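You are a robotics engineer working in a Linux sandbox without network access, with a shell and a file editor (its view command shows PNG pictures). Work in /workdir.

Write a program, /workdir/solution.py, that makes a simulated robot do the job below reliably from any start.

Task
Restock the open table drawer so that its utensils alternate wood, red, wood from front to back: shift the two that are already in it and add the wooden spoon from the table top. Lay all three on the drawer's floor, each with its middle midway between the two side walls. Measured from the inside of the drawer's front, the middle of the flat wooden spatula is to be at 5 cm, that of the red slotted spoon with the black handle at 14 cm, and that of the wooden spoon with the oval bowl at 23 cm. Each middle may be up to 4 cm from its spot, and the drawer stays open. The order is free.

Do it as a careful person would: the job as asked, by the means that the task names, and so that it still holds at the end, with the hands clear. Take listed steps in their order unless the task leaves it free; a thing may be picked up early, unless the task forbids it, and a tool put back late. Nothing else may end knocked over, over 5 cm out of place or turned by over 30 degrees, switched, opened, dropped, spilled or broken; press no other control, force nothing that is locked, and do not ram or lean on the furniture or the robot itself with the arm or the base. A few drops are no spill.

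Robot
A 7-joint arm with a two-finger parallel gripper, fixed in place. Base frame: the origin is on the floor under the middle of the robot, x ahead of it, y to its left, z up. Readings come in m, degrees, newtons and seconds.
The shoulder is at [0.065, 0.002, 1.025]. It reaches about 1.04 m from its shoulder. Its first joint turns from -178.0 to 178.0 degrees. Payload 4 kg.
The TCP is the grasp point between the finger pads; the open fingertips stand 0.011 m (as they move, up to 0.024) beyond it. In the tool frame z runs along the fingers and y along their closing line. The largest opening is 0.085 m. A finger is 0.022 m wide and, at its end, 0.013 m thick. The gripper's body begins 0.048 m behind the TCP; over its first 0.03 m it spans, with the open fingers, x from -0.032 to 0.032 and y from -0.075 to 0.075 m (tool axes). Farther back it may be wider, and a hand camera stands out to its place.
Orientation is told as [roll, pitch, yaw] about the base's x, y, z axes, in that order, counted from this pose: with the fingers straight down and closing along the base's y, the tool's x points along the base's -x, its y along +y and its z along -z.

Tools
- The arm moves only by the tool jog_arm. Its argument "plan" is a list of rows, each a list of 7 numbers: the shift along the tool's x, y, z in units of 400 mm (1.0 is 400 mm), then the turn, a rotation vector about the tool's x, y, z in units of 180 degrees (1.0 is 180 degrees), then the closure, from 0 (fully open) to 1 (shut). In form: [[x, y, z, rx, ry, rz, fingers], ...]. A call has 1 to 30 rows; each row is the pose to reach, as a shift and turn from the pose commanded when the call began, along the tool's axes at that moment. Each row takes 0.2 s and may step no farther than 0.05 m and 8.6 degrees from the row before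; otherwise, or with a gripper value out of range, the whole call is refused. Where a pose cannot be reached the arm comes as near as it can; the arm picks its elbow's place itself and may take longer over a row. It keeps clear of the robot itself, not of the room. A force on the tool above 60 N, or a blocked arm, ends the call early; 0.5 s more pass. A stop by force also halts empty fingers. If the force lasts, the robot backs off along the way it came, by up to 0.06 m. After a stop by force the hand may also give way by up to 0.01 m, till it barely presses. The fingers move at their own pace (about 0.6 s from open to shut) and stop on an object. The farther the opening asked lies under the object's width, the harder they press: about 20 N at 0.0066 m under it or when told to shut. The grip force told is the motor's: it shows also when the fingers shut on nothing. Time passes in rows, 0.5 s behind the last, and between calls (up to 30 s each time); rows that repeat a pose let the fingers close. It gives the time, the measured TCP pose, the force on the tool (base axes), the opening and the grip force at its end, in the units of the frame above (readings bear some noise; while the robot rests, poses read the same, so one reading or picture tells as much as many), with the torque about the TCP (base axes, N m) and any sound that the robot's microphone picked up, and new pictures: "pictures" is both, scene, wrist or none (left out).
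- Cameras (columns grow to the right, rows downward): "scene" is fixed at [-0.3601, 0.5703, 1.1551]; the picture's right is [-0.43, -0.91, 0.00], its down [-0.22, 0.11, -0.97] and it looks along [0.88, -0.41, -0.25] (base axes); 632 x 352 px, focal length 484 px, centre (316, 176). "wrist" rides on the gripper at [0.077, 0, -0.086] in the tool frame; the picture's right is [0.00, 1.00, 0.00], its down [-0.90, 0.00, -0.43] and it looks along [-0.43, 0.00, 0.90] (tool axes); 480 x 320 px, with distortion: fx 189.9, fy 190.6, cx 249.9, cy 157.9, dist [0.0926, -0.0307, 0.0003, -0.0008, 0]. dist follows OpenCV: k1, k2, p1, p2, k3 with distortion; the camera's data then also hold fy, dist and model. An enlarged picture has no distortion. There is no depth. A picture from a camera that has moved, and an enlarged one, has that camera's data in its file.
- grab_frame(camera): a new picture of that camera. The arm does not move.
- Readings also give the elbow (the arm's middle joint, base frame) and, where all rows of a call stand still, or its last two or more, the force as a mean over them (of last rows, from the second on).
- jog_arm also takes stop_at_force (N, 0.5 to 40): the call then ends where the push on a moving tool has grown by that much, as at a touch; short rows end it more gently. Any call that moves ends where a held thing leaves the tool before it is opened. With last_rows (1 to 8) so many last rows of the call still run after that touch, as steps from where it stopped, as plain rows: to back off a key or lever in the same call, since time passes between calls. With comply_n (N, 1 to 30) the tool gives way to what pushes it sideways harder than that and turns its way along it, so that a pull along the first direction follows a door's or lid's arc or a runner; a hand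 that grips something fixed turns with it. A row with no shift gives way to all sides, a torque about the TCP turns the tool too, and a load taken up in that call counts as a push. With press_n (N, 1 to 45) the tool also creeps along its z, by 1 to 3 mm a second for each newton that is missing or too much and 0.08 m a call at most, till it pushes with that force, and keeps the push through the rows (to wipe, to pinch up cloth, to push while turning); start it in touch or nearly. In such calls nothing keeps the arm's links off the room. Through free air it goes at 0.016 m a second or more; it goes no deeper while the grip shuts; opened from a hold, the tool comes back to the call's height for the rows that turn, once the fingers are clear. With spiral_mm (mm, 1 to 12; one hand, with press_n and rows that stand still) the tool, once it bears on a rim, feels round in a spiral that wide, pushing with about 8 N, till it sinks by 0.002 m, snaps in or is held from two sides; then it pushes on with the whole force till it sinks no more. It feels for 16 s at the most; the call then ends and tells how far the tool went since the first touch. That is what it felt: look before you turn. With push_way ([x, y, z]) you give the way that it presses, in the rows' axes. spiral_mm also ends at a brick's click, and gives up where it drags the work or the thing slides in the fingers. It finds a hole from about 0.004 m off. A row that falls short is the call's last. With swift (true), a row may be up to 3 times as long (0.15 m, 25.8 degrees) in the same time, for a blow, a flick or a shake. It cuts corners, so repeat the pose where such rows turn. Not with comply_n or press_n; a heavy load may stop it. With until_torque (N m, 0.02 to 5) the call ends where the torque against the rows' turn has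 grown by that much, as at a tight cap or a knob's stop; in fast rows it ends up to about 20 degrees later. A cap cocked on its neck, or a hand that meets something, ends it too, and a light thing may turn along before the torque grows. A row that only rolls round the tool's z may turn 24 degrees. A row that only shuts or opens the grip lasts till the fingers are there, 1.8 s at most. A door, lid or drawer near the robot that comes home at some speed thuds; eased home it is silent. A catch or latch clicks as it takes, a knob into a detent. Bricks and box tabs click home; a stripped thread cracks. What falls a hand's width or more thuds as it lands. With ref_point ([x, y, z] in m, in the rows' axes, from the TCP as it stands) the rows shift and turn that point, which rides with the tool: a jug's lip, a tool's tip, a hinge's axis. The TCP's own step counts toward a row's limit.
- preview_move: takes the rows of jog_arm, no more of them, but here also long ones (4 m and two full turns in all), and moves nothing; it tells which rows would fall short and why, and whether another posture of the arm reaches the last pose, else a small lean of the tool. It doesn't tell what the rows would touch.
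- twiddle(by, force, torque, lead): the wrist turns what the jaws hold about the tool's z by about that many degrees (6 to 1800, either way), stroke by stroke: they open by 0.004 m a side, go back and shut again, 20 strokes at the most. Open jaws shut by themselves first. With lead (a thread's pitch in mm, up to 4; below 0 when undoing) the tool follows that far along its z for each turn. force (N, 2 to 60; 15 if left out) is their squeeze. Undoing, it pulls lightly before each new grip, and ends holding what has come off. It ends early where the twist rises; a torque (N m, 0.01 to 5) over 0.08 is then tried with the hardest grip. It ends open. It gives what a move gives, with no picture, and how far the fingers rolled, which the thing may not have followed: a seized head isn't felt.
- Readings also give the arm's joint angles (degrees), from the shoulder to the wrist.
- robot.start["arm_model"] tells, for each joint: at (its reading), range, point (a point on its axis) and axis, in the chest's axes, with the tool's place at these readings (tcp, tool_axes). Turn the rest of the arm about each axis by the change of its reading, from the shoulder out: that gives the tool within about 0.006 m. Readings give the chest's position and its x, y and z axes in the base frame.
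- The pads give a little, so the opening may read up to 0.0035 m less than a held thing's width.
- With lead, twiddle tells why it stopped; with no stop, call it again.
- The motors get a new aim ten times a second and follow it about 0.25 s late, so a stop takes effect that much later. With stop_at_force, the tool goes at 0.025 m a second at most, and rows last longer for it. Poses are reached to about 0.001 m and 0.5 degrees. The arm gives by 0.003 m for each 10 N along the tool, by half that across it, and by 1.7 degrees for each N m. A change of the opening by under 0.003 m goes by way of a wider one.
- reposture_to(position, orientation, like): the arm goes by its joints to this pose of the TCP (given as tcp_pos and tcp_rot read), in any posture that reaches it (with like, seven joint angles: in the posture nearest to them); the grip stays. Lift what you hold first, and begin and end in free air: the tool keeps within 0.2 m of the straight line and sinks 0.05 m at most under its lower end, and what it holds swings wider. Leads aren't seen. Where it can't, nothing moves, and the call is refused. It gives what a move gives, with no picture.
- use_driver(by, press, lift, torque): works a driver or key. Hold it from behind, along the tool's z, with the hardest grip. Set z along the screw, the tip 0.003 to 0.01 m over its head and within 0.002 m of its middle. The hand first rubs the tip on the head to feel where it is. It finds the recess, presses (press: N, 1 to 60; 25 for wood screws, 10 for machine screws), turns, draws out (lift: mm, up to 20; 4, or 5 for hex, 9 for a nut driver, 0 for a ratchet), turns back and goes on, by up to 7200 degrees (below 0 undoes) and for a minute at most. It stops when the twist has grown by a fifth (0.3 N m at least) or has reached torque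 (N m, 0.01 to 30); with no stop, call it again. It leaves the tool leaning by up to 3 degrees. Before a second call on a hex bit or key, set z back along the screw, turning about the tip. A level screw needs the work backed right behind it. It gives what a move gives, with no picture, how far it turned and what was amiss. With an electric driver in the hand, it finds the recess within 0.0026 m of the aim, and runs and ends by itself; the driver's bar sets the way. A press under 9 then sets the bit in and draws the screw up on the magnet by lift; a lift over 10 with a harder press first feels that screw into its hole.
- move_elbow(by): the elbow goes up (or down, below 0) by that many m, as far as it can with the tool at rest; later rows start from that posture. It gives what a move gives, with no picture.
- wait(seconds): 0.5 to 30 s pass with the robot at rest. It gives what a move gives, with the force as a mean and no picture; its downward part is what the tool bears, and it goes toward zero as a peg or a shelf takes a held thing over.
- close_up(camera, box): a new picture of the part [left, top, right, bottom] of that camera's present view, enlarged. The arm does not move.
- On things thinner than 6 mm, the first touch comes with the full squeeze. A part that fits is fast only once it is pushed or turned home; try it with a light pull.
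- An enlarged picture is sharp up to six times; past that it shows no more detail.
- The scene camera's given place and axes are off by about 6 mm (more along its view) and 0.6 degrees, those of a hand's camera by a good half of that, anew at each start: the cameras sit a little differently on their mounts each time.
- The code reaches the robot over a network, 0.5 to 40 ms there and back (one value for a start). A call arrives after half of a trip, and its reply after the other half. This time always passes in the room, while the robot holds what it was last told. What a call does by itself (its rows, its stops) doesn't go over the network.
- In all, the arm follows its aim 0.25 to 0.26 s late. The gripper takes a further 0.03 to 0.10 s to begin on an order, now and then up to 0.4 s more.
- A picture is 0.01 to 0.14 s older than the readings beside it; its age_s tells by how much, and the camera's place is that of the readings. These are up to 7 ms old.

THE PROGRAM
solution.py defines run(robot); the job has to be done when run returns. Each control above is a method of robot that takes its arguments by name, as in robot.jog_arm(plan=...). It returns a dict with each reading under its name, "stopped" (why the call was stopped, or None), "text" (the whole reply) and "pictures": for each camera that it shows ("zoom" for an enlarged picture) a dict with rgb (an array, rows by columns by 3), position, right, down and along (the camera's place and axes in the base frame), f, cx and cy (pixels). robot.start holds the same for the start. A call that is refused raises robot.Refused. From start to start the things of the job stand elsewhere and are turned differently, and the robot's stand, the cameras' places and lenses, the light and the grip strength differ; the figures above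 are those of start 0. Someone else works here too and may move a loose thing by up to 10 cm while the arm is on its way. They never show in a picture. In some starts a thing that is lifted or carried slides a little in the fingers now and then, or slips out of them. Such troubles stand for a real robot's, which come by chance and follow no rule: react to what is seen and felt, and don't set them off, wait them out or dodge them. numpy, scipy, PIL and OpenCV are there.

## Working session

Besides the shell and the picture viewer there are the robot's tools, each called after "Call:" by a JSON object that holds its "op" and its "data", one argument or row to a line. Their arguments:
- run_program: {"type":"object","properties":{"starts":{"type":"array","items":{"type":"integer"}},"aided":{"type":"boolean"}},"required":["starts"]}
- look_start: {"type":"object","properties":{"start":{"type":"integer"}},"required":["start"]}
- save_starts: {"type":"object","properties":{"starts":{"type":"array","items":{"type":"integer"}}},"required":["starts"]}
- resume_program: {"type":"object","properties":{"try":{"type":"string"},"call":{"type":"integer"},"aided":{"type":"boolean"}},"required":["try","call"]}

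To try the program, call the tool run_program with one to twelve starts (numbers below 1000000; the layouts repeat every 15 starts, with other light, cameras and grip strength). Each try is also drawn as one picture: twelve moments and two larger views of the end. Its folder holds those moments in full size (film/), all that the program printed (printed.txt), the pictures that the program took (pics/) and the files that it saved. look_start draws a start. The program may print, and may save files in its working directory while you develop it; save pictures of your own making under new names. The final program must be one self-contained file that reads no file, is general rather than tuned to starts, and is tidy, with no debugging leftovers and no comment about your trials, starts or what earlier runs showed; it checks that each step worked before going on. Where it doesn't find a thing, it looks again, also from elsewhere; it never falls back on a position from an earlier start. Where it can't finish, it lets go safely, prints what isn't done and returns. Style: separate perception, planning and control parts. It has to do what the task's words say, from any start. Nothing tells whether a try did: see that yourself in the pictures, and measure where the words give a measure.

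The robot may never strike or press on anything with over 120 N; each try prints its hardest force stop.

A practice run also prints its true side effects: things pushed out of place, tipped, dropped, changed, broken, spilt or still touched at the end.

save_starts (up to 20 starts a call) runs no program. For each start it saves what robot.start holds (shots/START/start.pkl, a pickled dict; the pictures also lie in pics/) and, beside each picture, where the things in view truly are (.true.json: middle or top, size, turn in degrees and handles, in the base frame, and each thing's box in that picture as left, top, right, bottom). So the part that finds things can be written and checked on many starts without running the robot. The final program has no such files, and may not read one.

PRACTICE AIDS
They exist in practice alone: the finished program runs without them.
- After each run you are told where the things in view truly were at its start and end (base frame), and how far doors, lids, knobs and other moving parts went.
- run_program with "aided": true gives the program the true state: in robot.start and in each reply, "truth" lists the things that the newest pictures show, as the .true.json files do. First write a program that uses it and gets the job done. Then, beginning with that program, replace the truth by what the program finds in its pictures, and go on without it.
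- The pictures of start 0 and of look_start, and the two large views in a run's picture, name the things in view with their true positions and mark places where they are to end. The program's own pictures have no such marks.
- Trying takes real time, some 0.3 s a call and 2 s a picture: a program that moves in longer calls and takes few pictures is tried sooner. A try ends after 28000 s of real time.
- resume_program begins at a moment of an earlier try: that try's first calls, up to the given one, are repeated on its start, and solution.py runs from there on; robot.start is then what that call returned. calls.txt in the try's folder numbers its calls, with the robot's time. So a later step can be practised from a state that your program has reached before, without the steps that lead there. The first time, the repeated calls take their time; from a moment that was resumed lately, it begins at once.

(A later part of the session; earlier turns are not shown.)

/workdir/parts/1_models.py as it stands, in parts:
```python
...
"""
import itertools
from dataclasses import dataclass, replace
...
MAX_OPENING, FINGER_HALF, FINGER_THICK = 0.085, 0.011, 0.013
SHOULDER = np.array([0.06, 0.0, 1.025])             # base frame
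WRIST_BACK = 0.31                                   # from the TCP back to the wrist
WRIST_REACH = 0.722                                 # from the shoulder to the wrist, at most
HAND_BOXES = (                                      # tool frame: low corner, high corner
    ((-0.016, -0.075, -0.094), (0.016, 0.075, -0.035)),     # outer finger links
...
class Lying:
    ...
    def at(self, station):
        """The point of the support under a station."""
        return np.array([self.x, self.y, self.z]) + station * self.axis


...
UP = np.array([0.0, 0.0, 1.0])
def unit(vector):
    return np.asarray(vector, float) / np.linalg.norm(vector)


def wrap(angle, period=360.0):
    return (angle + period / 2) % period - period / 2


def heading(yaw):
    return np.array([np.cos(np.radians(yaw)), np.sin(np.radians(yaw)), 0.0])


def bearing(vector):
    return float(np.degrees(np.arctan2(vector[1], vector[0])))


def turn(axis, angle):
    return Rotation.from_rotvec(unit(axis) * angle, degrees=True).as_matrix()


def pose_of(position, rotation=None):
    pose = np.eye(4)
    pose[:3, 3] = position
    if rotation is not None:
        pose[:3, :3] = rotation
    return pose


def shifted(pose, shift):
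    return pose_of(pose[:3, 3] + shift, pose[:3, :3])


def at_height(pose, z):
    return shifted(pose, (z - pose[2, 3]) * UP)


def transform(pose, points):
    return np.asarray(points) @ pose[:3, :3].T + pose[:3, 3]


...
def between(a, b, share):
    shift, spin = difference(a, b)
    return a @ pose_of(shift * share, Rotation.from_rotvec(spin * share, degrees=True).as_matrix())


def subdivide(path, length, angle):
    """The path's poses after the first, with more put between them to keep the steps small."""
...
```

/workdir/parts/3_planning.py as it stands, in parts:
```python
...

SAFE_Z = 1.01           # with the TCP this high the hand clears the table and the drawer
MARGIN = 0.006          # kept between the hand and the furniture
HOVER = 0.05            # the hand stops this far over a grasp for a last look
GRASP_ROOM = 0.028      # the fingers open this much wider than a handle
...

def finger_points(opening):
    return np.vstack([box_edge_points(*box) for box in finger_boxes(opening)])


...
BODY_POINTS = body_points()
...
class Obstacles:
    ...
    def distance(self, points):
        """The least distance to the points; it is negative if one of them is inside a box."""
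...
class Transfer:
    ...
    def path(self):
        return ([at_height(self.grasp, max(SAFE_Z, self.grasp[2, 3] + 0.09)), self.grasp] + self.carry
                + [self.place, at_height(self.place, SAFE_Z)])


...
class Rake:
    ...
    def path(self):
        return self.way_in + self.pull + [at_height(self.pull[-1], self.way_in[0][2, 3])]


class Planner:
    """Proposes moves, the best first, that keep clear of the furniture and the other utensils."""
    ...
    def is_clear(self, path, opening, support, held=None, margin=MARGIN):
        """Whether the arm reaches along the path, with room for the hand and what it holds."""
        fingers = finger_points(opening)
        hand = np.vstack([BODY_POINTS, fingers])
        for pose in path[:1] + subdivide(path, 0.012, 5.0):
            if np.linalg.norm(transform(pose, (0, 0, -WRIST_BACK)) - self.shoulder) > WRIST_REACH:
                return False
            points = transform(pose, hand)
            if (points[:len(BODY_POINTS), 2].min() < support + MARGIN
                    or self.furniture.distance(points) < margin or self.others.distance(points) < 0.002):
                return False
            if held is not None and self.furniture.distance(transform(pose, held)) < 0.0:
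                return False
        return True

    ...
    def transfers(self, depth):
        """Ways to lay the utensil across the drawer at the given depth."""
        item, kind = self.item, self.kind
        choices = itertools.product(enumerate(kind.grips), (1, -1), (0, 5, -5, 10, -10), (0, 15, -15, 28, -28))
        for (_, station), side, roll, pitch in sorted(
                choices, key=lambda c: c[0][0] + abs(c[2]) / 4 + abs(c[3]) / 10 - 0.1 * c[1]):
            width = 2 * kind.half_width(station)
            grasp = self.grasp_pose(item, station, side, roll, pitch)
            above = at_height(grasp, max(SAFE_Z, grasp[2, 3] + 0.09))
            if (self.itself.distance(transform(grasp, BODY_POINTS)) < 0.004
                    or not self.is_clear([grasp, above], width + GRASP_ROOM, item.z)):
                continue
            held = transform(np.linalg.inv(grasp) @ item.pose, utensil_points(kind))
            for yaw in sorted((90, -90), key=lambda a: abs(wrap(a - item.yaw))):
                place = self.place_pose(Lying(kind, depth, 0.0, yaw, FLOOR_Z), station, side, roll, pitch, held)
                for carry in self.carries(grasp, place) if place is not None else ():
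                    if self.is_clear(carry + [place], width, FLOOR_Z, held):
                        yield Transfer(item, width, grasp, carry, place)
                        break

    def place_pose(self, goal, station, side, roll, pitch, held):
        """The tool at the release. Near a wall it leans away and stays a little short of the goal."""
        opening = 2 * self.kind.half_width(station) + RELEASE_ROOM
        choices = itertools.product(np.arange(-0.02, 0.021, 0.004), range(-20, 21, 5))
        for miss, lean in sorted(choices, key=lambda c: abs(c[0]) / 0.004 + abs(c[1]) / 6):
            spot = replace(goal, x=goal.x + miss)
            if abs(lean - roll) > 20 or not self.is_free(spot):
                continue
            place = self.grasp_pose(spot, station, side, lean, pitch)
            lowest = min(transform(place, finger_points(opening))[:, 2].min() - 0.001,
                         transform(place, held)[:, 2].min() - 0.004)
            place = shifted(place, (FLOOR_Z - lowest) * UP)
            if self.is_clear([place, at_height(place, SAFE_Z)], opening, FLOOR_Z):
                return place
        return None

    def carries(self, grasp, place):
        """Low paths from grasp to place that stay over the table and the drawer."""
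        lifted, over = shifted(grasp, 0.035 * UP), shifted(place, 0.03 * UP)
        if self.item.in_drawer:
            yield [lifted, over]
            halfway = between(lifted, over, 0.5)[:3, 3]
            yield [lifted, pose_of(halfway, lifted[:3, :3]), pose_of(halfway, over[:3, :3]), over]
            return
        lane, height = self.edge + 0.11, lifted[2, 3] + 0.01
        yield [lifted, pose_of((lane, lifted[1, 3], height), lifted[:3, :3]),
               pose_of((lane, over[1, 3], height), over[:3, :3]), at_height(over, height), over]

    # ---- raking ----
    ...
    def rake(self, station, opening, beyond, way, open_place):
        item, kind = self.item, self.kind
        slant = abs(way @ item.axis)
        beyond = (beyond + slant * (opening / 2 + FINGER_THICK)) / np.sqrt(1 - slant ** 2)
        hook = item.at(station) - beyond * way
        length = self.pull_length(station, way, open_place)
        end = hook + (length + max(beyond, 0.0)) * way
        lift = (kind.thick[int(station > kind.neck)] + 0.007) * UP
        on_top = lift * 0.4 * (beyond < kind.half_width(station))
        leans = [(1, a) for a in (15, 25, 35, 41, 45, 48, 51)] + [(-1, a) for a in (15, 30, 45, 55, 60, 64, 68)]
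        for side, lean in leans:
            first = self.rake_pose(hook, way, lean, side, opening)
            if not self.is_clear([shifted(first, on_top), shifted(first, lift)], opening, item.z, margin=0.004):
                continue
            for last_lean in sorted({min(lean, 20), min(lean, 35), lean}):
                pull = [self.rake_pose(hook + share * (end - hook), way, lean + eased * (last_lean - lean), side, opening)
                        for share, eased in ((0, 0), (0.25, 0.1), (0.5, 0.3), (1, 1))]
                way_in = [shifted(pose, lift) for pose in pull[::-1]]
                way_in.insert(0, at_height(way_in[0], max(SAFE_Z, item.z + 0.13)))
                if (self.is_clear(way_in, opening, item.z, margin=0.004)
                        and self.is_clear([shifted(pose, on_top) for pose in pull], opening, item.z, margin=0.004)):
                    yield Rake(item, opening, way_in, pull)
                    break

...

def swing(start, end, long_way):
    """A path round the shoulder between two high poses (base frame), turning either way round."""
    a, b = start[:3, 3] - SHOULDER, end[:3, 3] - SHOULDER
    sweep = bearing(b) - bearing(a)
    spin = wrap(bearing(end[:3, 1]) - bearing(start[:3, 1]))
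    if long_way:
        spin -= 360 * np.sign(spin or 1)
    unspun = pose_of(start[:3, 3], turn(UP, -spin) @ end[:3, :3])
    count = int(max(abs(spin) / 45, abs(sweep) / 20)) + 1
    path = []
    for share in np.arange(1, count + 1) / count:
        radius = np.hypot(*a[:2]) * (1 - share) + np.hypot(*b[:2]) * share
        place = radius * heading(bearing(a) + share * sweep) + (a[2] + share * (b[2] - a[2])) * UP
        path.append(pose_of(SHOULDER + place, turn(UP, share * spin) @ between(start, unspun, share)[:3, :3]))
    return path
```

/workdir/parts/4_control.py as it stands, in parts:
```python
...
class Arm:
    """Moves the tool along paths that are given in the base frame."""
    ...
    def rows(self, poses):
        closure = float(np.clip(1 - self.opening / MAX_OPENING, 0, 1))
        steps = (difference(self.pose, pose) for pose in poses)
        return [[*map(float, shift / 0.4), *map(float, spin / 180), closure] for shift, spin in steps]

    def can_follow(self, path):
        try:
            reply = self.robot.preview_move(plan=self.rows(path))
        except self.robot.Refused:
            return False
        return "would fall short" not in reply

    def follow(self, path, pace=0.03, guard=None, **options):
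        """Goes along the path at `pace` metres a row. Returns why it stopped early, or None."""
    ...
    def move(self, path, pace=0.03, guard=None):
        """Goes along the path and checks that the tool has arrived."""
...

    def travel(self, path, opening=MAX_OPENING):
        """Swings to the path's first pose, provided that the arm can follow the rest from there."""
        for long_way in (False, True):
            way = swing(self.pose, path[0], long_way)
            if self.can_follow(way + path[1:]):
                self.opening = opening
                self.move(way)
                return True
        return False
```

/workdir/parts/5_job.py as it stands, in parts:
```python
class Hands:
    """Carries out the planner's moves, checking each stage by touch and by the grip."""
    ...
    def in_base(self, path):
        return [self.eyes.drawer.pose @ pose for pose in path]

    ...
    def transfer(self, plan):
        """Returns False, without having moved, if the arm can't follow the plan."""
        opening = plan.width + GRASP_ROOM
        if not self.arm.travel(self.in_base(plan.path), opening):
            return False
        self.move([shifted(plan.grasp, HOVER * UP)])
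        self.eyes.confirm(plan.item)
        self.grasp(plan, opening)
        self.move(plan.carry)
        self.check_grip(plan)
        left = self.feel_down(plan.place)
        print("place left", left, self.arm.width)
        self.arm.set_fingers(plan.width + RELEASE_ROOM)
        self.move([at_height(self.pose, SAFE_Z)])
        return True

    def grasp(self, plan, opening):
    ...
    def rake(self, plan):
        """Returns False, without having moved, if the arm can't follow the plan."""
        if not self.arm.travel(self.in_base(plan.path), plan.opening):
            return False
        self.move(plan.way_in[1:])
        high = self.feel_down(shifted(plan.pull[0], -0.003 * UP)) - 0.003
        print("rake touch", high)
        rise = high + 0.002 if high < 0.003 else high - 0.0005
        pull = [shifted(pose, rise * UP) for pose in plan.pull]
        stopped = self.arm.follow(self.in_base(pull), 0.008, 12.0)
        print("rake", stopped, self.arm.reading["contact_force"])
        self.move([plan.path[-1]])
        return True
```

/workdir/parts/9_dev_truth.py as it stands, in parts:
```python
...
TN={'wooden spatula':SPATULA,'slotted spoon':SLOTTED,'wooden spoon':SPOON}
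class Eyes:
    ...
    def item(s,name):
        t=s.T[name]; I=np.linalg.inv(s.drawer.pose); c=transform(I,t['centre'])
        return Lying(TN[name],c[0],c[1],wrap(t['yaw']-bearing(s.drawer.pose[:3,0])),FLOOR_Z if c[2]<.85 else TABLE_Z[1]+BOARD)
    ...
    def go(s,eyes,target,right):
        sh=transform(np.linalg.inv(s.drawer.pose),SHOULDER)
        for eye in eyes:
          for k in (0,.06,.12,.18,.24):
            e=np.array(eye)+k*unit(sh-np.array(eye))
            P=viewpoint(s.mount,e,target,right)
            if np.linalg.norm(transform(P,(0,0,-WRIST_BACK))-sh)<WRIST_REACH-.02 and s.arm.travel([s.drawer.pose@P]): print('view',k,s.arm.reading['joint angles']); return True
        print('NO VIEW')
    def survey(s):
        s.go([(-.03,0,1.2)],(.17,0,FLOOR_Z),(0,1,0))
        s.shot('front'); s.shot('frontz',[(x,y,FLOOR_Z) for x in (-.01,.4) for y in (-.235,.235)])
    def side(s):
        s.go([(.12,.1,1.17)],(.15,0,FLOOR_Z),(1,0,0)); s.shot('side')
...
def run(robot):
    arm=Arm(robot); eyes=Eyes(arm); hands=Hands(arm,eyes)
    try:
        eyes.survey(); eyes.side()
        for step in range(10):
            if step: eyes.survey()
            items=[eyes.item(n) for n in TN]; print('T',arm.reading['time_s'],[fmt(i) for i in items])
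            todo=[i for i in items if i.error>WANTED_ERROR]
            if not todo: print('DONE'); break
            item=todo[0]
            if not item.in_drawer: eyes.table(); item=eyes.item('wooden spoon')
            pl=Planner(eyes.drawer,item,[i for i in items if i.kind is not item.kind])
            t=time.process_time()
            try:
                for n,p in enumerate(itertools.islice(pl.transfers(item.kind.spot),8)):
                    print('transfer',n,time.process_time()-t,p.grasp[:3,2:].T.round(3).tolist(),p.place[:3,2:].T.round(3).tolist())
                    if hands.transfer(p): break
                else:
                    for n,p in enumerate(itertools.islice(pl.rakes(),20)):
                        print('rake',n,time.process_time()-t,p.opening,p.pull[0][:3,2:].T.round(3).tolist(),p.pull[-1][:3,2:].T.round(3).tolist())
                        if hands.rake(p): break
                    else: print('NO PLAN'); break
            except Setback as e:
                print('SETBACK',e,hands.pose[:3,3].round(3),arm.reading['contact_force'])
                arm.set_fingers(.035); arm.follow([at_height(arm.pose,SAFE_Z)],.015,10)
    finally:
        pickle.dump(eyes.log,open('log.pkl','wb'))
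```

Call:
{"op": "run_program", "data": {
  "starts": [12,0],
  "aided": true
}}

```text
start 12: the program ran to its end; ended at 191 s after 78 calls; force stops 0; side effects: none; picture: runs/004_start12/film.png
truly, at the start (base frame, m): wooden spatula middle [0.395, 0.435, 0.759], turned -90.0 degrees; spoon drawer top [0.463, 0.435, 0.754], turned -90.0 degrees; slotted spoon middle [0.54, 0.416, 0.765], turned -91.0 degrees; wooden spoon middle [0.724, 0.173, 0.919], turned -90.0 degrees
truly, at the end (base frame, m): wooden spatula middle [0.321, 0.436, 0.759], turned -90.0 degrees; spoon drawer top [0.463, 0.435, 0.754], turned -90.0 degrees; slotted spoon middle [0.402, 0.435, 0.765], turned -90.0 degrees; wooden spoon middle [0.492, 0.434, 0.761], turned -90.0 degrees; second table drawer middle [0.404, 0.435, 0.782], slid to 0.33 (shut 0.0, open 0.33)
truly, parts that move: second table drawer slides from 0 (shut) to 330 (open) mm: 330 at the start, 330 to 330 on the way, 330 at the end; third table drawer slides from 0 (shut) to 330 (open) mm: 0 at the start, 0 to 0 on the way, 0 at the end
view 0 [68.0, 22.8, 2.8, 62.9, 13.1, 88.2, 114.6]
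view 0 [65.1, 37.8, 21.1, 45.8, -6.9, 99.0, 41.9]
T 6.6 ['wooden spatula 0.132 0.000 -90 z0.754', 'red slotted spoon 0.277 -0.019 -91 z0.754', 'wooden spoon 0.461 -0.262 -90 z0.911']
transfer 0 0.8975488319999999 [[0.0, 0.0, -1.0], [0.132, -0.01, 0.778]] [[-0.342, -0.0, -0.94], [0.066, -0.01, 0.786]]
grasp touch -5.859700783338029e-05
grip 0.0115 0.010742245989304813 [0.2, -0.4, 0.3]
place left -5.239626371167372e-05 0.0111
view 0 [33.1, 39.6, -78.4, 61.8, 56.0, 105.6, 87.7]
T 49.4 ['wooden spatula 0.058 0.001 -90 z0.754', 'red slotted spoon 0.277 -0.019 -91 z0.754', 'wooden spoon 0.461 -0.262 -90 z0.911']
rake 0 3.189565307 0.055 [[0.743, -0.0, -0.669], [0.297, 0.006, 0.775]] [[0.342, -0.0, -0.94], [0.171, 0.006, 0.776]]
rake touch -3.6503223333370256e-05
rake None [0.0, -0.3, 0.5]
view 0 [33.8, 38.5, -75.4, 61.3, 54.1, 104.7, 89.4]
T 89.2 ['wooden spatula 0.058 0.001 -90 z0.754', 'red slotted spoon 0.158 -0.020 -83 z0.754', 'wooden spoon 0.461 -0.262 -90 z0.911']
transfer 0 0.13158076399999974 [[0.0, 0.0, -1.0], [0.151, 0.04, 0.778]] [[0.0, 0.0, -1.0], [0.14, 0.06, 0.778]]
transfer 1 0.3376158569999994 [[0.0, 0.0, -1.0], [0.151, 0.04, 0.778]] [[0.0, 0.0, -1.0], [0.14, -0.06, 0.778]]
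transfer 2 0.49390003300000007 [[0.0, 0.0, -1.0], [0.151, 0.04, 0.778]] [[0.0, 0.0, -1.0], [0.14, 0.06, 0.778]]
grasp touch -5.8694458821215156e-05
grip 0.0208 0.01989473684210526 [0.3, -0.1, 0.4]
place left 0.00046114834344790356 0.0208
view 0 [33.4, 38.0, -75.1, 62.1, 53.7, 104.0, 89.1]
T 126.5 ['wooden spatula 0.058 0.001 -90 z0.754', 'red slotted spoon 0.139 0.000 -90 z0.754', 'wooden spoon 0.461 -0.262 -90 z0.911']
view 0 [-6.7, 39.4, -81.5, 51.7, 61.8, 98.1, 133.7]
transfer 0 0.9550768710000002 [[0.174, 0.0, -0.985], [0.458, -0.272, 0.938]] [[0.342, 0.0, -0.94], [0.218, -0.01, 0.786]]
transfer 1 2.4339693229999995 [[0.174, 0.0, -0.985], [0.458, -0.272, 0.938]] [[0.342, 0.0, -0.94], [0.218, -0.01, 0.786]]
grasp touch -0.0008454073955598135
grip 0.011 0.01284401913875598 [0.5, 0.9, -0.3]
place left 0.00010855013953448012 0.011
view 0 [33.0, 39.3, -77.5, 61.8, 55.3, 105.3, 88.5]
T 191.1 ['wooden spatula 0.058 0.001 -90 z0.754', 'red slotted spoon 0.139 0.000 -90 z0.754', 'wooden spoon 0.229 -0.001 -90 z0.754']
DONE

start 0: the program ran to its end; ended at 27 s after 65 calls; force stops 0; side effects: none; picture: runs/004_start0/film.png
truly, at the start (base frame, m): wooden spatula middle [0.396, 0.304, 0.759], turned -45.0 degrees; spoon drawer top [0.444, 0.352, 0.754], turned -45.0 degrees; slotted spoon middle [0.536, 0.439, 0.765], turned -70.0 degrees; wooden spoon middle [0.814, 0.352, 0.919], turned -45.0 degrees
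truly, at the end (base frame, m): wooden spatula middle [0.396, 0.304, 0.759], turned -45.0 degrees; spoon drawer top [0.444, 0.352, 0.754], turned -45.0 degrees; slotted spoon middle [0.536, 0.439, 0.765], turned -70.0 degrees; wooden spoon middle [0.814, 0.352, 0.919], turned -45.0 degrees; second table drawer middle [0.402, 0.31, 0.782], slid to 0.33 (shut 0.0, open 0.33)
truly, parts that move: second table drawer slides from 0 (shut) to 330 (open) mm: 330 at the start, 330 to 330 on the way, 330 at the end
2 [[-0.087, -0.0, -0.996], [0.134, -0.01, 0.78]] [[-0.342, -0.0, -0.94], [0.066, -0.01, 0.786]]
rake 0 14.307459241 0.055 [[-0.259, 0.0, -0.966], [0.105, -0.015, 0.776]] [[-0.259, 0.0, -0.966], [0.167, -0.015, 0.776]]
rake 1 14.457158647 0.055 [[-0.5, 0.0, -0.866], [0.111, -0.015, 0.776]] [[-0.342, 0.0, -0.94], [0.168, -0.015, 0.776]]
rake 2 14.894019526 0.055 [[-0.259, -0.0, -0.966], [0.105, -0.015, 0.776]] [[-0.259, -0.0, -0.966], [0.167, -0.015, 0.776]]
rake 3 15.048055542999998 0.055 [[-0.5, -0.0, -0.866], [0.111, -0.015, 0.776]] [[-0.342, -0.0, -0.94], [0.168, -0.015, 0.776]]
rake 4 15.496178366 0.0 [[-0.259, 0.0, -0.966], [0.106, -0.005, 0.78]] [[-0.259, 0.0, -0.966], [0.168, -0.005, 0.78]]
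rake 5 15.633454429999999 0.0 [[-0.5, 0.0, -0.866], [0.113, -0.005, 0.78]] [[-0.342, 0.0, -0.94], [0.17, -0.005, 0.78]]
rake 6 16.022385747 0.0 [[-0.259, -0.0, -0.966], [0.106, -0.005, 0.78]] [[-0.259, -0.0, -0.966], [0.168, -0.005, 0.78]]
rake 7 16.143393014 0.0 [[-0.5, -0.0, -0.866], [0.113, -0.005, 0.78]] [[-0.342, -0.0, -0.94], [0.17, -0.005, 0.78]]
rake 8 16.538739302 0.0 [[-0.259, 0.0, -0.966], [0.106, -0.025, 0.78]] [[-0.259, 0.0, -0.966], [0.168, -0.025, 0.78]]
rake 9 16.665208939000003 0.0 [[-0.5, 0.0, -0.866], [0.113, -0.025, 0.78]] [[-0.342, 0.0, -0.94], [0.17, -0.025, 0.78]]
rake 10 17.018037598000003 0.0 [[-0.259, -0.0, -0.966], [0.106, -0.025, 0.78]] [[-0.259, -0.0, -0.966], [0.168, -0.025, 0.78]]
rake 11 17.132158727 0.0 [[-0.5, -0.0, -0.866], [0.113, -0.025, 0.78]] [[-0.342, -0.0, -0.94], [0.17, -0.025, 0.78]]
rake 12 17.439266684 0.0 [[-0.259, 0.0, -0.966], [0.106, 0.015, 0.78]] [[-0.259, 0.0, -0.966], [0.168, 0.015, 0.78]]
rake 13 17.533241314 0.0 [[-0.5, 0.0, -0.866], [0.113, 0.015, 0.78]] [[-0.342, 0.0, -0.94], [0.17, 0.015, 0.78]]
rake 14 17.826387280000002 0.0 [[-0.259, -0.0, -0.966], [0.106, 0.015, 0.78]] [[-0.259, -0.0, -0.966], [0.168, 0.015, 0.78]]
rake 15 17.917126314 0.0 [[-0.5, -0.0, -0.866], [0.113, 0.015, 0.78]] [[-0.342, -0.0, -0.94], [0.17, 0.015, 0.78]]
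rake 16 18.224106116 0.0 [[-0.259, 0.0, -0.966], [0.106, -0.045, 0.78]] [[-0.259, 0.0, -0.966], [0.158, -0.045, 0.78]]
rake 17 18.333555172 0.0 [[-0.5, 0.0, -0.866], [0.113, -0.045, 0.78]] [[-0.342, 0.0, -0.94], [0.16, -0.045, 0.78]]
rake 18 18.734064617 0.0 [[-0.259, -0.0, -0.966], [0.106, -0.045, 0.78]] [[-0.259, -0.0, -0.966], [0.158, -0.045, 0.78]]
rake 19 18.846142411000002 0.0 [[-0.5, -0.0, -0.866], [0.113, -0.045, 0.78]] [[-0.342, -0.0, -0.94], [0.16, -0.045, 0.78]]
NO PLAN
```

```bash
cd /workdir; head -5 runs/004_start0/printed.txt; cat > dev/build.sh <<'E'
cd /workdir; cat parts/1_models.py parts/3_planning.py parts/4_control.py parts/5_job.py parts/9_dev_truth.py > solution.py
E
sh dev/build.sh; cat >> solution.py <<'E'
def run(robot):
    arm=Arm(robot); eyes=Eyes(arm); hands=Hands(arm,eyes)
    eyes.survey(); eyes.side()
    print(arm.reading['text'])
    items=[eyes.item(n) for n in TN]
    pl=Planner(eyes.drawer,items[0],items[1:])
    for p in itertools.islice(pl.transfers(.05),3):
        path=hands.in_base(p.path)
        for lw in (0,1):
            way=swing(arm.pose,path[0],lw)
            t=time.time()
            try: print(len(way),len(path),robot.preview_move(plan=arm.rows(way+path[1:]))['text'][:400],time.time()-t)
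            except robot.Refused as e: print('REF',e)
E
```

```text
view 0 [138.1, -21.1, 71.5, 94.1, 25.7, 78.7, 157.6]
view 0.06 [159.1, -9.2, 106.7, 100.0, 15.0, 66.2, 81.1]
T 6.3 ['wooden spatula 0.132 0.000 -90 z0.754', 'red slotted spoon 0.327 -0.004 -115 z0.754', 'wooden spoon 0.462 -0.262 -90 z0.911']
transfer 0 0.997788529 [[0.0, 0.0, -1.0], [0.132, -0.01, 0.778]] [[-0.342, -0.0, -0.94], [0.066, -0.01, 0.786]]
transfer 1 2.902757291 [[0.0, 0.0, -1.0], [0.132, -0.01, 0.778]] [[-0.342, -0.0, -0.94], [0.066, -0.01, 0.786]]
```

Call:
{"op": "run_program", "data": {
  "starts": [0],
  "aided": true
}}

```text
start 0: the program ran to its end; ended at 11 s after 15 calls; force stops 0; side effects: none; picture: runs/005_start0/film.png
truly, at the start (base frame, m): wooden spatula middle [0.396, 0.304, 0.759], turned -45.0 degrees; spoon drawer top [0.444, 0.352, 0.754], turned -45.0 degrees; slotted spoon middle [0.536, 0.439, 0.765], turned -70.0 degrees; wooden spoon middle [0.814, 0.352, 0.919], turned -45.0 degrees
truly, at the end (base frame, m): wooden spatula middle [0.396, 0.304, 0.759], turned -45.0 degrees; spoon drawer top [0.444, 0.352, 0.754], turned -45.0 degrees; slotted spoon middle [0.536, 0.439, 0.765], turned -70.0 degrees; wooden spoon middle [0.814, 0.352, 0.919], turned -45.0 degrees; second table drawer middle [0.402, 0.31, 0.782], slid to 0.33 (shut 0.0, open 0.33)
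truly, parts that move: second table drawer slides from 0 (shut) to 330 (open) mm: 330 at the start, 330 to 330 on the way, 330 at the end
view 0 [138.1, -21.1, 71.5, 94.1, 25.7, 78.7, 157.6]
view 0.06 [159.8, -9.0, 108.0, 99.9, 14.5, 66.3, 82.1]
time_s: 6.3
tcp_pos: [0.3564, 0.2746, 1.0715]
tcp_rot: [11.7, -4.0, -43.0]
contact_force: [0.4, 0.5, -0.4]
wrist_torque: [0.01, -0.01, 0.0]
grip_width: 0.0851
grip_force: 0.0
joint angles: [159.8, -9.0, 108.0, 99.9, 14.5, 66.3, 82.1]
elbow: [0.1195, -0.0072, 1.4404]
joints allow a turn about the tool's z of: [260.0, -140.0]
chest position: [-0.0, -0.0003, 1.0246]
chest axes: [[1.0, 0.0, 0.0], [0.0, 1.0, 0.0], [0.0, 0.0, 1.0]]
4 6 would fall short: row 3, 4, 5, 6, 7, 8, 9 (row 3: joint 1, 7 at its end (1 is at the shoulder); short by 0.002 m and 3.0 degrees; another posture of the arm reaches the last pose) 1.5433993339538574
5 6 would fall short: row 2, 3, 4, 5, 6, 7, 8, 9, 10 (row 2: joint 1 at its end (1 is at the shoulder); short by 0.004 m and 7.0 degrees; another posture of the arm reaches the last pose) 1.5379431247711182
1 6 would fall short: row 2, 3, 4, 5, 6 (row 2: joint 1 at its end (1 is at the shoulder); short by 0.117 m and 1.0 degrees; another posture of the arm reaches the last pose) 1.6263141632080078
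8 6 would fall short: row 4, 5, 6, 7, 9, 10, 11, 12, 13 (row 4: joint 1, 7 at its end (1 is at the shoulder); short by 0.011 m and 45.0 degrees; another posture of the arm reaches the last pose) 1.2155702114105225
4 6 would fall short: row 3, 4, 5, 6, 7, 8, 9 (row 3: joint 1, 7 at its end (1 is at the shoulder); short by 0.003 m and 6.0 degrees; another posture of the arm reaches the last pose) 1.428307056427002
5 6 would fall short: row 2, 3, 4, 5, 6, 7, 8, 9, 10 (row 2: joint 1 at its end (1 is at the shoulder); short by 0.008 m and 18.0 degrees; another posture of the arm reaches the last pose) 1.0608749389648438
```

```bash
cd /workdir; python3 - <<'E'
import re
p='parts/1_models.py'; s=open(p).read()
s=s.replace('''WRIST_BACK = 0.31                                   # from the TCP back to the wrist
WRIST_REACH = 0.722                                 # from the shoulder to the wrist, at most
''','''UPPER_ARM, FOREARM = 0.421, 0.314
WRIST_BACK = 0.31                                   # from the TCP back to the wrist
WRIST_REACH = 0.722                                 # from the shoulder to the wrist, at most
JOINT_LIMITS = np.array([170, 120, 170, 140, 170, 113, 168])
''')
open(p,'w').write(s)

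p='parts/3_planning.py'; s=open(p).read()
s=s.replace('''SAFE_Z = 1.01           # with the TCP this high the hand clears the table and the drawer
''','''CLEAR_Z = 0.955         # with the TCP this high the fingertips clear the drawer and the table
FREE_Z = 1.06           # and from here up the arm may swing as it likes
''')
i=s.index('def swing(')
s=s[:i]+'''def posture(pose, swivel):
    """Joint angles for a tool pose (base frame), the elbow swung out of the upright plane."""
    reach = transform(pose, (0, 0, -WRIST_BACK)) - SHOULDER
    span = min(np.linalg.norm(reach), UPPER_ARM + FOREARM)
    raised = np.degrees(np.arccos((UPPER_ARM ** 2 + span ** 2 - FOREARM ** 2) / (2 * UPPER_ARM * span)))
    bend = np.degrees(np.arccos((span ** 2 - UPPER_ARM ** 2 - FOREARM ** 2) / (2 * UPPER_ARM * FOREARM)))
    hinge = turn(reach, swivel) @ unit(np.cross(UP, reach))
    along = turn(hinge, -raised) @ unit(reach)
    upper = np.column_stack([np.cross(hinge, along), hinge, along])
    j1, j2, j3 = euler_zyz(upper)
    if abs(j3) > 90:
        j1, j2, j3 = wrap(j1 + 180), -j2, wrap(j3 + 180)
    j5, j6, j7 = euler_zyz((turn(hinge, bend) @ upper).T @ pose[:3, :3])
    return np.array([j1, j2, -j3, bend, -j5, j6, wrap(180 - j7)])


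def euler_zyz(axes):
    return np.degrees([np.arctan2(axes[1, 2], axes[0, 2]), np.arccos(np.clip(axes[2, 2], -1, 1)),
                       np.arctan2(axes[2, 1], -axes[2, 0])])


def first_postures(path):
    """Postures at the start of a path (base frame) from which no joint runs into its end."""
    poses = path[:1] + subdivide(path, 0.06, 15.0)
    for swivel in (0, 15, -15, 30, -30, 45, -45):
        joints = np.unwrap([posture(pose, swivel) for pose in poses], period=360, axis=0)
        if (np.abs(joints[:, 3:]) < JOINT_LIMITS[3:]).all():
            yield joints[0]


def staging(pose, shoulder):
    """A pose in free air over the given one, drawn in towards the shoulder as far as need be."""
    pose = at_height(pose, max(FREE_Z, pose[2, 3]))
    reach = transform(pose, (0, 0, -WRIST_BACK)) - shoulder
    excess = np.hypot(*reach[:2]) - np.sqrt(max((WRIST_REACH - 0.03) ** 2 - reach[2] ** 2, 0.01))
    return shifted(pose, -max(excess, 0.0) * heading(bearing(reach)))


def over(pose):
    """The pose raised till the fingertips clear the drawer, the table and a utensil on it."""
    return at_height(pose, max(CLEAR_Z, pose[2, 3] + HOVER))


'''
s=s.replace('''        return ([at_height(self.grasp, max(SAFE_Z, self.grasp[2, 3] + 0.09)), self.grasp] + self.carry
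                + [self.place, at_height(self.place, SAFE_Z)])''','''        return [over(self.grasp), self.grasp, *self.carry, self.place, over(self.place)]''')
s=s.replace("return self.way_in + self.pull + [at_height(self.pull[-1], self.way_in[0][2, 3])]","return [*self.way_in, *self.pull, self.way_in[0]]")
s=s.replace('''            above = at_height(grasp, max(SAFE_Z, grasp[2, 3] + 0.09))
''','').replace("[grasp, above]","[grasp, over(grasp)]").replace("[place, at_height(place, SAFE_Z)]","[place, over(place)]")
s=s.replace("way_in.insert(0, at_height(way_in[0], max(SAFE_Z, item.z + 0.13)))","way_in.insert(0, over(pull[-1]))")
s=s.replace('''        lifted, over = shifted(grasp, 0.035 * UP), shifted(place, 0.03 * UP)
        if self.item.in_drawer:
            yield [lifted, over]
            halfway = between(lifted, over, 0.5)[:3, 3]
            yield [lifted, pose_of(halfway, lifted[:3, :3]), pose_of(halfway, over[:3, :3]), over]
            return
        lane, height = self.edge + 0.11, lifted[2, 3] + 0.01
        yield [lifted, pose_of((lane, lifted[1, 3], height), lifted[:3, :3]),
               pose_of((lane, over[1, 3], height), over[:3, :3]), at_height(over, height), over]
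''','''        first, last = shifted(grasp, 0.035 * UP), shifted(place, 0.03 * UP)
        if self.item.in_drawer:
            yield [first, last]
            halfway = between(first, last, 0.5)[:3, 3]
            yield [first, pose_of(halfway, first[:3, :3]), pose_of(halfway, last[:3, :3]), last]
            return
        lane, height = self.edge + 0.11, first[2, 3] + 0.01
        yield [first, pose_of((lane, first[1, 3], height), first[:3, :3]),
               pose_of((lane, last[1, 3], height), last[:3, :3]), at_height(last, height), last]
''')
s=s.replace('''        choices = itertools.product(enumerate(kind.grips), (1, -1), (0, 5, -5, 10, -10), (0, 15, -15, 28, -28))
        for (_, station), side, roll, pitch in sorted(
                choices, key=lambda c: c[0][0] + abs(c[2]) / 4 + abs(c[3]) / 10 - 0.1 * c[1]):
''','''        outward = item.axis @ unit(item.at(0) - self.shoulder)  # the wrist likes the camera outside
        choices = itertools.product(enumerate(kind.grips), (1, -1), (0, 5, -5, 10, -10), (0, 15, -15, 28, -28))
        for (_, station), side, roll, pitch in sorted(
                choices, key=lambda c: c[0][0] - c[1] * outward + abs(c[2]) / 4 + abs(c[3]) / 10):
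''')
s=s.replace("for pose in path[:1] + subdivide(path, 0.012, 5.0):","for pose in itertools.chain(path[:1], path[:0:-1], subdivide(path, 0.012, 5.0)):")
s=s.replace("""            if (self.itself.distance(transform(grasp, BODY_POINTS)) < 0.004
                    or not self.is_clear([grasp, over(grasp)], width + GRASP_ROOM, item.z)):""","""            if (not self.is_clear([grasp, over(grasp)], width + GRASP_ROOM, item.z)
                    or self.itself.distance(transform(grasp, BODY_POINTS)) < 0.004):""")
s=s.replace("def finger_points(opening):","@functools.cache\ndef finger_points(opening):")
open(p,'w').write(s)
p='parts/1_models.py'; s=open(p).read(); s=s.replace("import itertools","import functools\nimport itertools"); open(p,'w').write(s)

p='parts/4_control.py'; s=open(p).read()
i=s.index('    def travel(')
s=s[:i]+'''    def swing(self, pose, like):
        """Goes by the joints through free air. Returns whether the robot found a way."""
        angles = Rotation.from_matrix(pose[:3, :3] @ self.TOOL_AT_REST).as_euler("xyz", degrees=True)
        try:
            self.reading = self.robot.reposture_to(
                position=pose[:3, 3].tolist(), orientation=angles.tolist(), like=like.tolist())
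        except self.robot.Refused as e:
            print("refused", e)
            return False
        print("swing", like.round(), self.reading["joint angles"], self.reading["time_s"], self.reading["stopped"])
        return not self.reading["stopped"]

    def travel(self, path, opening=MAX_OPENING):
        """Goes to a path's first pose in a posture from which the arm can follow all of it."""
        path = [staging(path[0], SHOULDER), *path]
        for like in itertools.islice(first_postures(path), 2):
            if self.swing(path[0], like) and self.can_follow(path[1:]):
                self.opening = opening
                self.move(path[1:2], pace=0.02)
                return True
        return False


'''
s=s.replace('''        return "would fall short" not in reply''','''        if "would fall short" in reply: print(reply["text"])
        return "would fall short" not in reply''')
open(p,'w').write(s)

p='parts/5_job.py'; s=open(p).read()
s=s.replace("self.move([at_height(self.pose, SAFE_Z)])","self.move([over(self.pose)])\n        self.arm.follow([staging(self.arm.pose, SHOULDER)])")
s=s.replace("self.move([plan.path[-1]])","self.move([plan.path[-1]])\n        self.arm.follow([staging(self.arm.pose, SHOULDER)])")
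open(p,'w').write(s)
p='parts/9_dev_truth.py'; s=open(p).read()
s=s.replace("arm.follow([at_height(arm.pose,SAFE_Z)],.015,10)","arm.follow([over(arm.pose)],.015,10); arm.follow([staging(arm.pose,SHOULDER)])").replace("print('view',k,s.arm.reading['joint angles']); ","")
s=s.replace("    finally:\n","    finally:\n        for _ in range(12): print(' '*150)\n")
s=s.replace("        for _ in range(12): print(' '*150)\n","")
open(p,'w').write(s)
E
sh dev/build.sh; python3 -c "
import solution as S, numpy as np,pickle
from scipy.spatial.transform import Rotation as R
for i in (1,3,4,9,10,6):
    d=pickle.load(open(f'shots/{i}/start.pkl','rb')); P=S.pose_of(d['tcp_pos'],R.from_euler('xyz',d['tcp_rot'],degrees=True).as_matrix()@np.diag([-1,1,-1.]))
    print(d['joint angles'],S.posture(P,0).round(),S.posture(P,15).round())
"
```

```text
[45.8, 2.4, -0.1, 87.1, 0.0, 90.4, 134.2] [ 46.   2.  -0.  87.  -0.  90. 134.] [-23.   9. -81.  87.   9.  91. 122.]
[101.3, 9.4, 3.2, 72.6, -0.5, 98.0, 81.8] [99.  9. -0. 72.  0. 98. 81.] [ 63.  13. -49.  72.  10.  99.  71.]
[-61.1, 6.8, 24.7, 76.9, -2.8, 97.0, -94.7] [-82.   7.  -0.  76.  -0.  97. -98.] [-127.   11.  -57.   76.    9.   98. -109.]
[22.1, 1.2, -5.8, 89.5, 0.1, 89.2, 152.0] [ 28.   1.  -0.  90.  -0.  89. 152.] [-49.   9. -89.  90.   9.  90. 140.]
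[-1.2, 10.7, -35.4, 90.0, 6.3, 81.3, 145.3] [ 28.   8.  -0.  91.  -0.  81. 152.] [-17.  13. -56.  91.  11.  82. 140.]
[73.5, 21.6, -61.4, 84.7, 18.9, 84.9, 45.1] [116.  12.  -0.  86.   0.  82.  64.] [ 82.  16. -45.  86.  11.  83.  52.]
```

Call:
{"op": "run_program", "data": {
  "starts": [0,6],
  "aided": true
}}

```text
start 0: the program ran to its end; ended at 359 s after 125 calls; force stops 0; side effects: none; picture: runs/006_start0/film.png
truly, at the start (base frame, m): wooden spatula middle [0.396, 0.304, 0.759], turned -45.0 degrees; spoon drawer top [0.444, 0.352, 0.754], turned -45.0 degrees; slotted spoon middle [0.536, 0.439, 0.765], turned -70.0 degrees; wooden spoon middle [0.814, 0.352, 0.919], turned -45.0 degrees
truly, at the end (base frame, m): wooden spatula middle [0.341, 0.251, 0.759], turned -45.0 degrees; spoon drawer top [0.444, 0.352, 0.754], turned -45.0 degrees; slotted spoon middle [0.402, 0.311, 0.765], turned -45.0 degrees; wooden spoon middle [0.46, 0.371, 0.761], turned -46.0 degrees; second table drawer middle [0.402, 0.31, 0.782], slid to 0.33 (shut 0.0, open 0.33)
truly, parts that move: second table drawer slides from 0 (shut) to 330 (open) mm: 330 at the start, 330 to 330 on the way, 330 at the end; third table drawer slides from 0 (shut) to 330 (open) mm: 0 at the start, 0 to 0 on the way, 0 at the end
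2, -0.0, -0.94], [0.22, -0.044, 0.78]]
swing [ 60.  21.  35.  85. -20.  59.  23.] [60.0, 20.0, 34.1, 85.8, -19.1, 59.1, 23.2] 126.8 None
rake touch 0.005388677636141817
rake None [0.0, -0.1, -0.4]
refused it found no way there; nothing moved
swing [139. -18.  75.  93.  23.  77. 160.] [135.5, -19.2, 71.9, 94.4, 23.2, 77.2, 160.2] 162.6 None
T 163.5 ['wooden spatula 0.056 0.001 -90 z0.754', 'red slotted spoon 0.248 0.014 -130 z0.754', 'wooden spoon 0.462 -0.262 -90 z0.911']
transfer 0 1.4595856889999999 [[0.302, 0.36, -0.883], [0.221, -0.018, 0.78]] [[-0.0, 0.469, -0.883], [0.14, -0.042, 0.781]]
swing [ 26.  24.  -0.  81. -28.  68.  78.] [27.2, 23.6, 1.6, 80.7, -29.0, 67.9, 78.5] 170.7 None
grasp touch -1.3266839736889025e-05
grip 0.0092 0.01 [-0.3, 0.3, 0.2]
place left 0.0010246728152639717 0.0092
refused it found no way there; nothing moved
swing [139. -18.  75.  93.  23.  77. 160.] [135.2, -19.3, 71.6, 94.5, 23.2, 77.0, 160.4] 207.5 None
T 209.0 ['wooden spatula 0.056 0.001 -90 z0.754', 'red slotted spoon 0.141 0.001 -90 z0.754', 'wooden spoon 0.462 -0.262 -90 z0.911']
swing [  18.   32.   -0.   43.  -11.   76. -155.] [18.7, 31.9, 0.9, 43.6, -11.1, 75.5, -154.3] 225.6 None
rake 0 0.6493189350000002 0.055 [[0.574, 0.0, -0.819], [0.482, -0.272, 0.933]] [[0.342, 0.0, -0.94], [0.375, -0.272, 0.933]]
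swing [  18.   45.   -0.   40.   -9.   77. -153.] [19.0, 44.9, 2.0, 40.1, -10.7, 77.1, -152.2] 228.6 None
rake touch 0.00042264316456430955
rake None [0.1, -0.1, -0.6]
refused it found no way there; nothing moved
swing [139. -18.  75.  93.  23.  77. 160.] [136.4, -19.8, 71.9, 94.2, 24.0, 77.7, 159.4] 264.3 None
T 265.3 ['wooden spatula 0.056 0.001 -90 z0.754', 'red slotted spoon 0.141 0.001 -90 z0.754', 'wooden spoon 0.363 -0.258 -90 z0.911']
swing [  18.   32.   -0.   43.  -11.   76. -155.] [18.9, 32.1, 1.6, 43.1, -11.7, 75.9, -154.2] 281.9 None
transfer 0 6.073631476000001 [[0.153, -0.469, -0.87], [0.36, -0.257, 0.94]] [[0.302, -0.469, -0.83], [0.214, 0.003, 0.788]]
swing [ 33.  47.  -0.  40.  26.  79. -82.] [34.0, 47.1, 3.0, 39.5, 23.5, 78.5, -81.6] 293.4 None
grasp touch -0.0007096268863330119
grip 0.0113 0.01284401913875598 [-0.1, -0.4, 0.1]
place left 4.226299327103611e-05 0.0113
refused it found no way there; nothing moved
swing [139. -18.  75.  93.  23.  77. 160.] [136.1, -19.9, 71.3, 94.5, 24.3, 77.5, 159.2] 357.9 None
T 359.4 ['wooden spatula 0.056 0.001 -90 z0.754', 'red slotted spoon 0.141 0.001 -90 z0.754', 'wooden spoon 0.225 0.002 -91 z0.754']
DONE

start 6: the program ran to its end; ended at 210 s after 87 calls; force stops 0; side effects: none; picture: runs/006_start6/film.png
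truly, at the start (base frame, m): wooden spatula middle [0.195, 0.585, 0.759], turned -90.0 degrees; spoon drawer top [0.263, 0.585, 0.754], turned -90.0 degrees; slotted spoon middle [0.359, 0.597, 0.765], turned 93.0 degrees; wooden spoon middle [0.524, 0.323, 0.919], turned -90.0 degrees
truly, at the end (base frame, m): wooden spatula middle [0.121, 0.584, 0.759], turned -90.0 degrees; spoon drawer top [0.263, 0.585, 0.754], turned -90.0 degrees; slotted spoon middle [0.205, 0.586, 0.765], turned 90.0 degrees; wooden spoon middle [0.29, 0.585, 0.761], turned -90.0 degrees; second table drawer middle [0.204, 0.585, 0.782], slid to 0.33 (shut 0.0, open 0.33)
truly, parts that move: second table drawer slides from 0 (shut) to 330 (open) mm: 330 at the start, 330 to 330 on the way, 330 at the end; third table drawer slides from 0 (shut) to 330 (open) mm: 0 at the start, 0 to 0 on the way, 0 at the end
15.5, 86.6, 90.7] 3.5 None
swing [80. 34. -0. 56.  5. 86. 10.] [80.1, 33.8, 0.0, 55.8, 5.0, 86.8, 10.6] 9.2 None
T 10.1 ['wooden spatula 0.132 0.000 -90 z0.754', 'red slotted spoon 0.296 0.012 93 z0.754', 'wooden spoon 0.461 -0.262 -90 z0.911']
transfer 0 0.35848235100000003 [[0.0, 0.0, -1.0], [0.132, -0.01, 0.778]] [[-0.342, -0.0, -0.94], [0.066, -0.01, 0.786]]
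swing [77. 41. -0. 43.  0. 95. 13.] [76.1, 41.5, -1.3, 43.1, 0.8, 95.5, 12.9] 11.8 None
grasp touch 0.00014140299216659769
grip 0.0116 0.010742245989304813 [-0.2, 0.1, 1.2]
place left 0.00024760373628840426 0.0116
swing [91. 27. -0. 61. 16. 86. 91.] [91.3, 26.5, 0.3, 60.6, 15.7, 86.1, 91.0] 47.3 None
T 48.2 ['wooden spatula 0.058 -0.001 -90 z0.754', 'red slotted spoon 0.296 0.012 93 z0.754', 'wooden spoon 0.461 -0.262 -90 z0.911']
rake 0 1.539350465 0.0 [[0.866, -0.0, -0.5], [0.304, -0.023, 0.775]] [[0.342, -0.0, -0.94], [0.17, -0.023, 0.78]]
swing [ 83.  37.  -0.  55.  20.  86. -84.] [83.7, 36.7, 1.5, 55.3, 19.1, 85.6, -83.5] 59.3 None
rake touch 0.004783581425214403
rake None [-0.5, -0.2, -0.6]
swing [91. 27. -0. 61. 16. 86. 91.] [90.8, 26.5, -0.6, 60.6, 16.1, 86.2, 90.4] 102.0 None
T 102.9 ['wooden spatula 0.058 -0.001 -90 z0.754', 'red slotted spoon 0.185 0.023 54 z0.754', 'wooden spoon 0.461 -0.262 -90 z0.911']
transfer 0 0.11836028699999979 [[0.0, 0.0, -1.0], [0.15, -0.026, 0.778]] [[0.0, 0.0, -1.0], [0.14, -0.06, 0.778]]
swing [ 75.  39.  -0.  47.  -0.  93. -21.] [75.0, 39.3, 0.8, 47.2, -0.3, 93.6, -20.2] 109.4 None
grasp touch 0.0004413055411787298
grip 0.0205 0.01989473684210526 [-0.3, 0.1, 0.8]
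place left 0.0003611483434479146 0.0205
swing [91. 27. -0. 61. 16. 86. 91.] [91.1, 26.4, 0.1, 60.8, 15.6, 86.0, 90.9] 144.2 None
T 145.1 ['wooden spatula 0.058 -0.001 -90 z0.754', 'red slotted spoon 0.142 0.001 90 z0.754', 'wooden spoon 0.461 -0.262 -90 z0.911']
swing [ 55.  14.  -0.  67.  19.  86. 126.] [55.6, 13.5, 1.4, 67.0, 18.2, 85.7, 126.5] 147.7 None
transfer 0 0.564171339 [[0.0, 0.0, -1.0], [0.461, -0.272, 0.935]] [[0.342, 0.0, -0.94], [0.218, -0.01, 0.786]]
swing [34. 36. -0. 54.  0. 91. 56.] [34.3, 35.6, 0.6, 53.9, -0.1, 90.5, 56.4] 153.5 None
grasp touch 0.0005259476542690683
grip 0.011 0.01284401913875598 [0.7, 1.1, -0.4]
place left -0.00039144986046557584 0.011
swing [91. 27. -0. 61. 16. 86. 91.] [90.6, 26.5, -1.0, 60.6, 16.4, 86.2, 90.6] 208.6 None
T 209.5 ['wooden spatula 0.058 -0.001 -90 z0.754', 'red slotted spoon 0.142 0.001 90 z0.754', 'wooden spoon 0.227 0.000 -90 z0.754']
DONE
```

View /workdir/runs/006_start0/film.png

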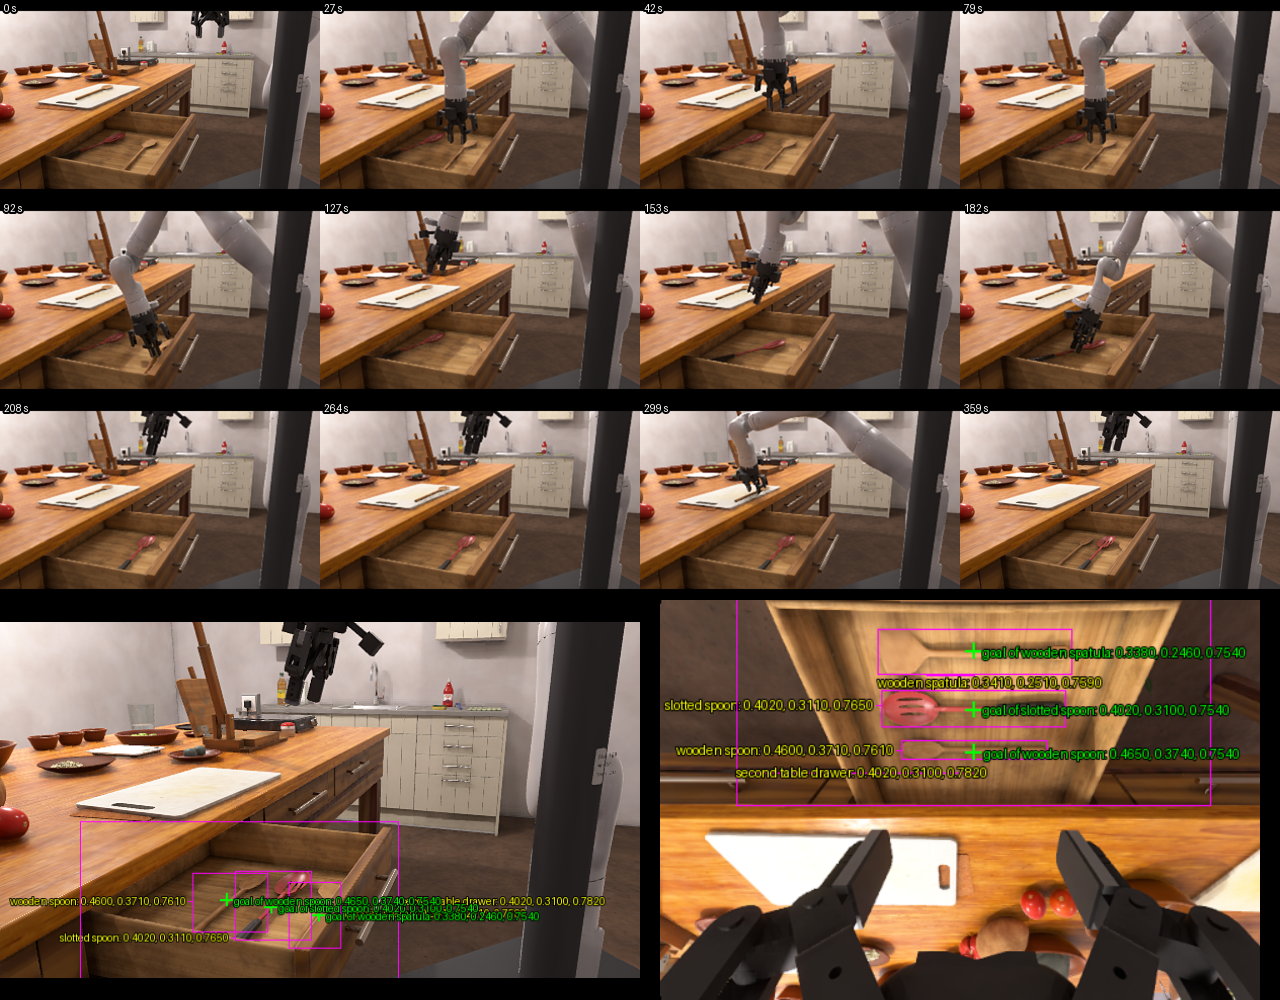

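```bash
cd /workdir; cat >> parts/9_dev_truth.py <<'E'
import builtins
_run=run
def run(robot):
    f=open('dbg.txt','w'); keep=[]
    def pr(*a):
        s=' '.join(map(str,a)); f.write(s+'\n'); f.flush()
        if s.split()[0] in('SETBACK','MOVED','NO','DONE','Traceback'): builtins.print(s[:250])
    globals()['print']=pr
    _run(robot)
E
sh dev/build.sh
```

```text
(no output)
```

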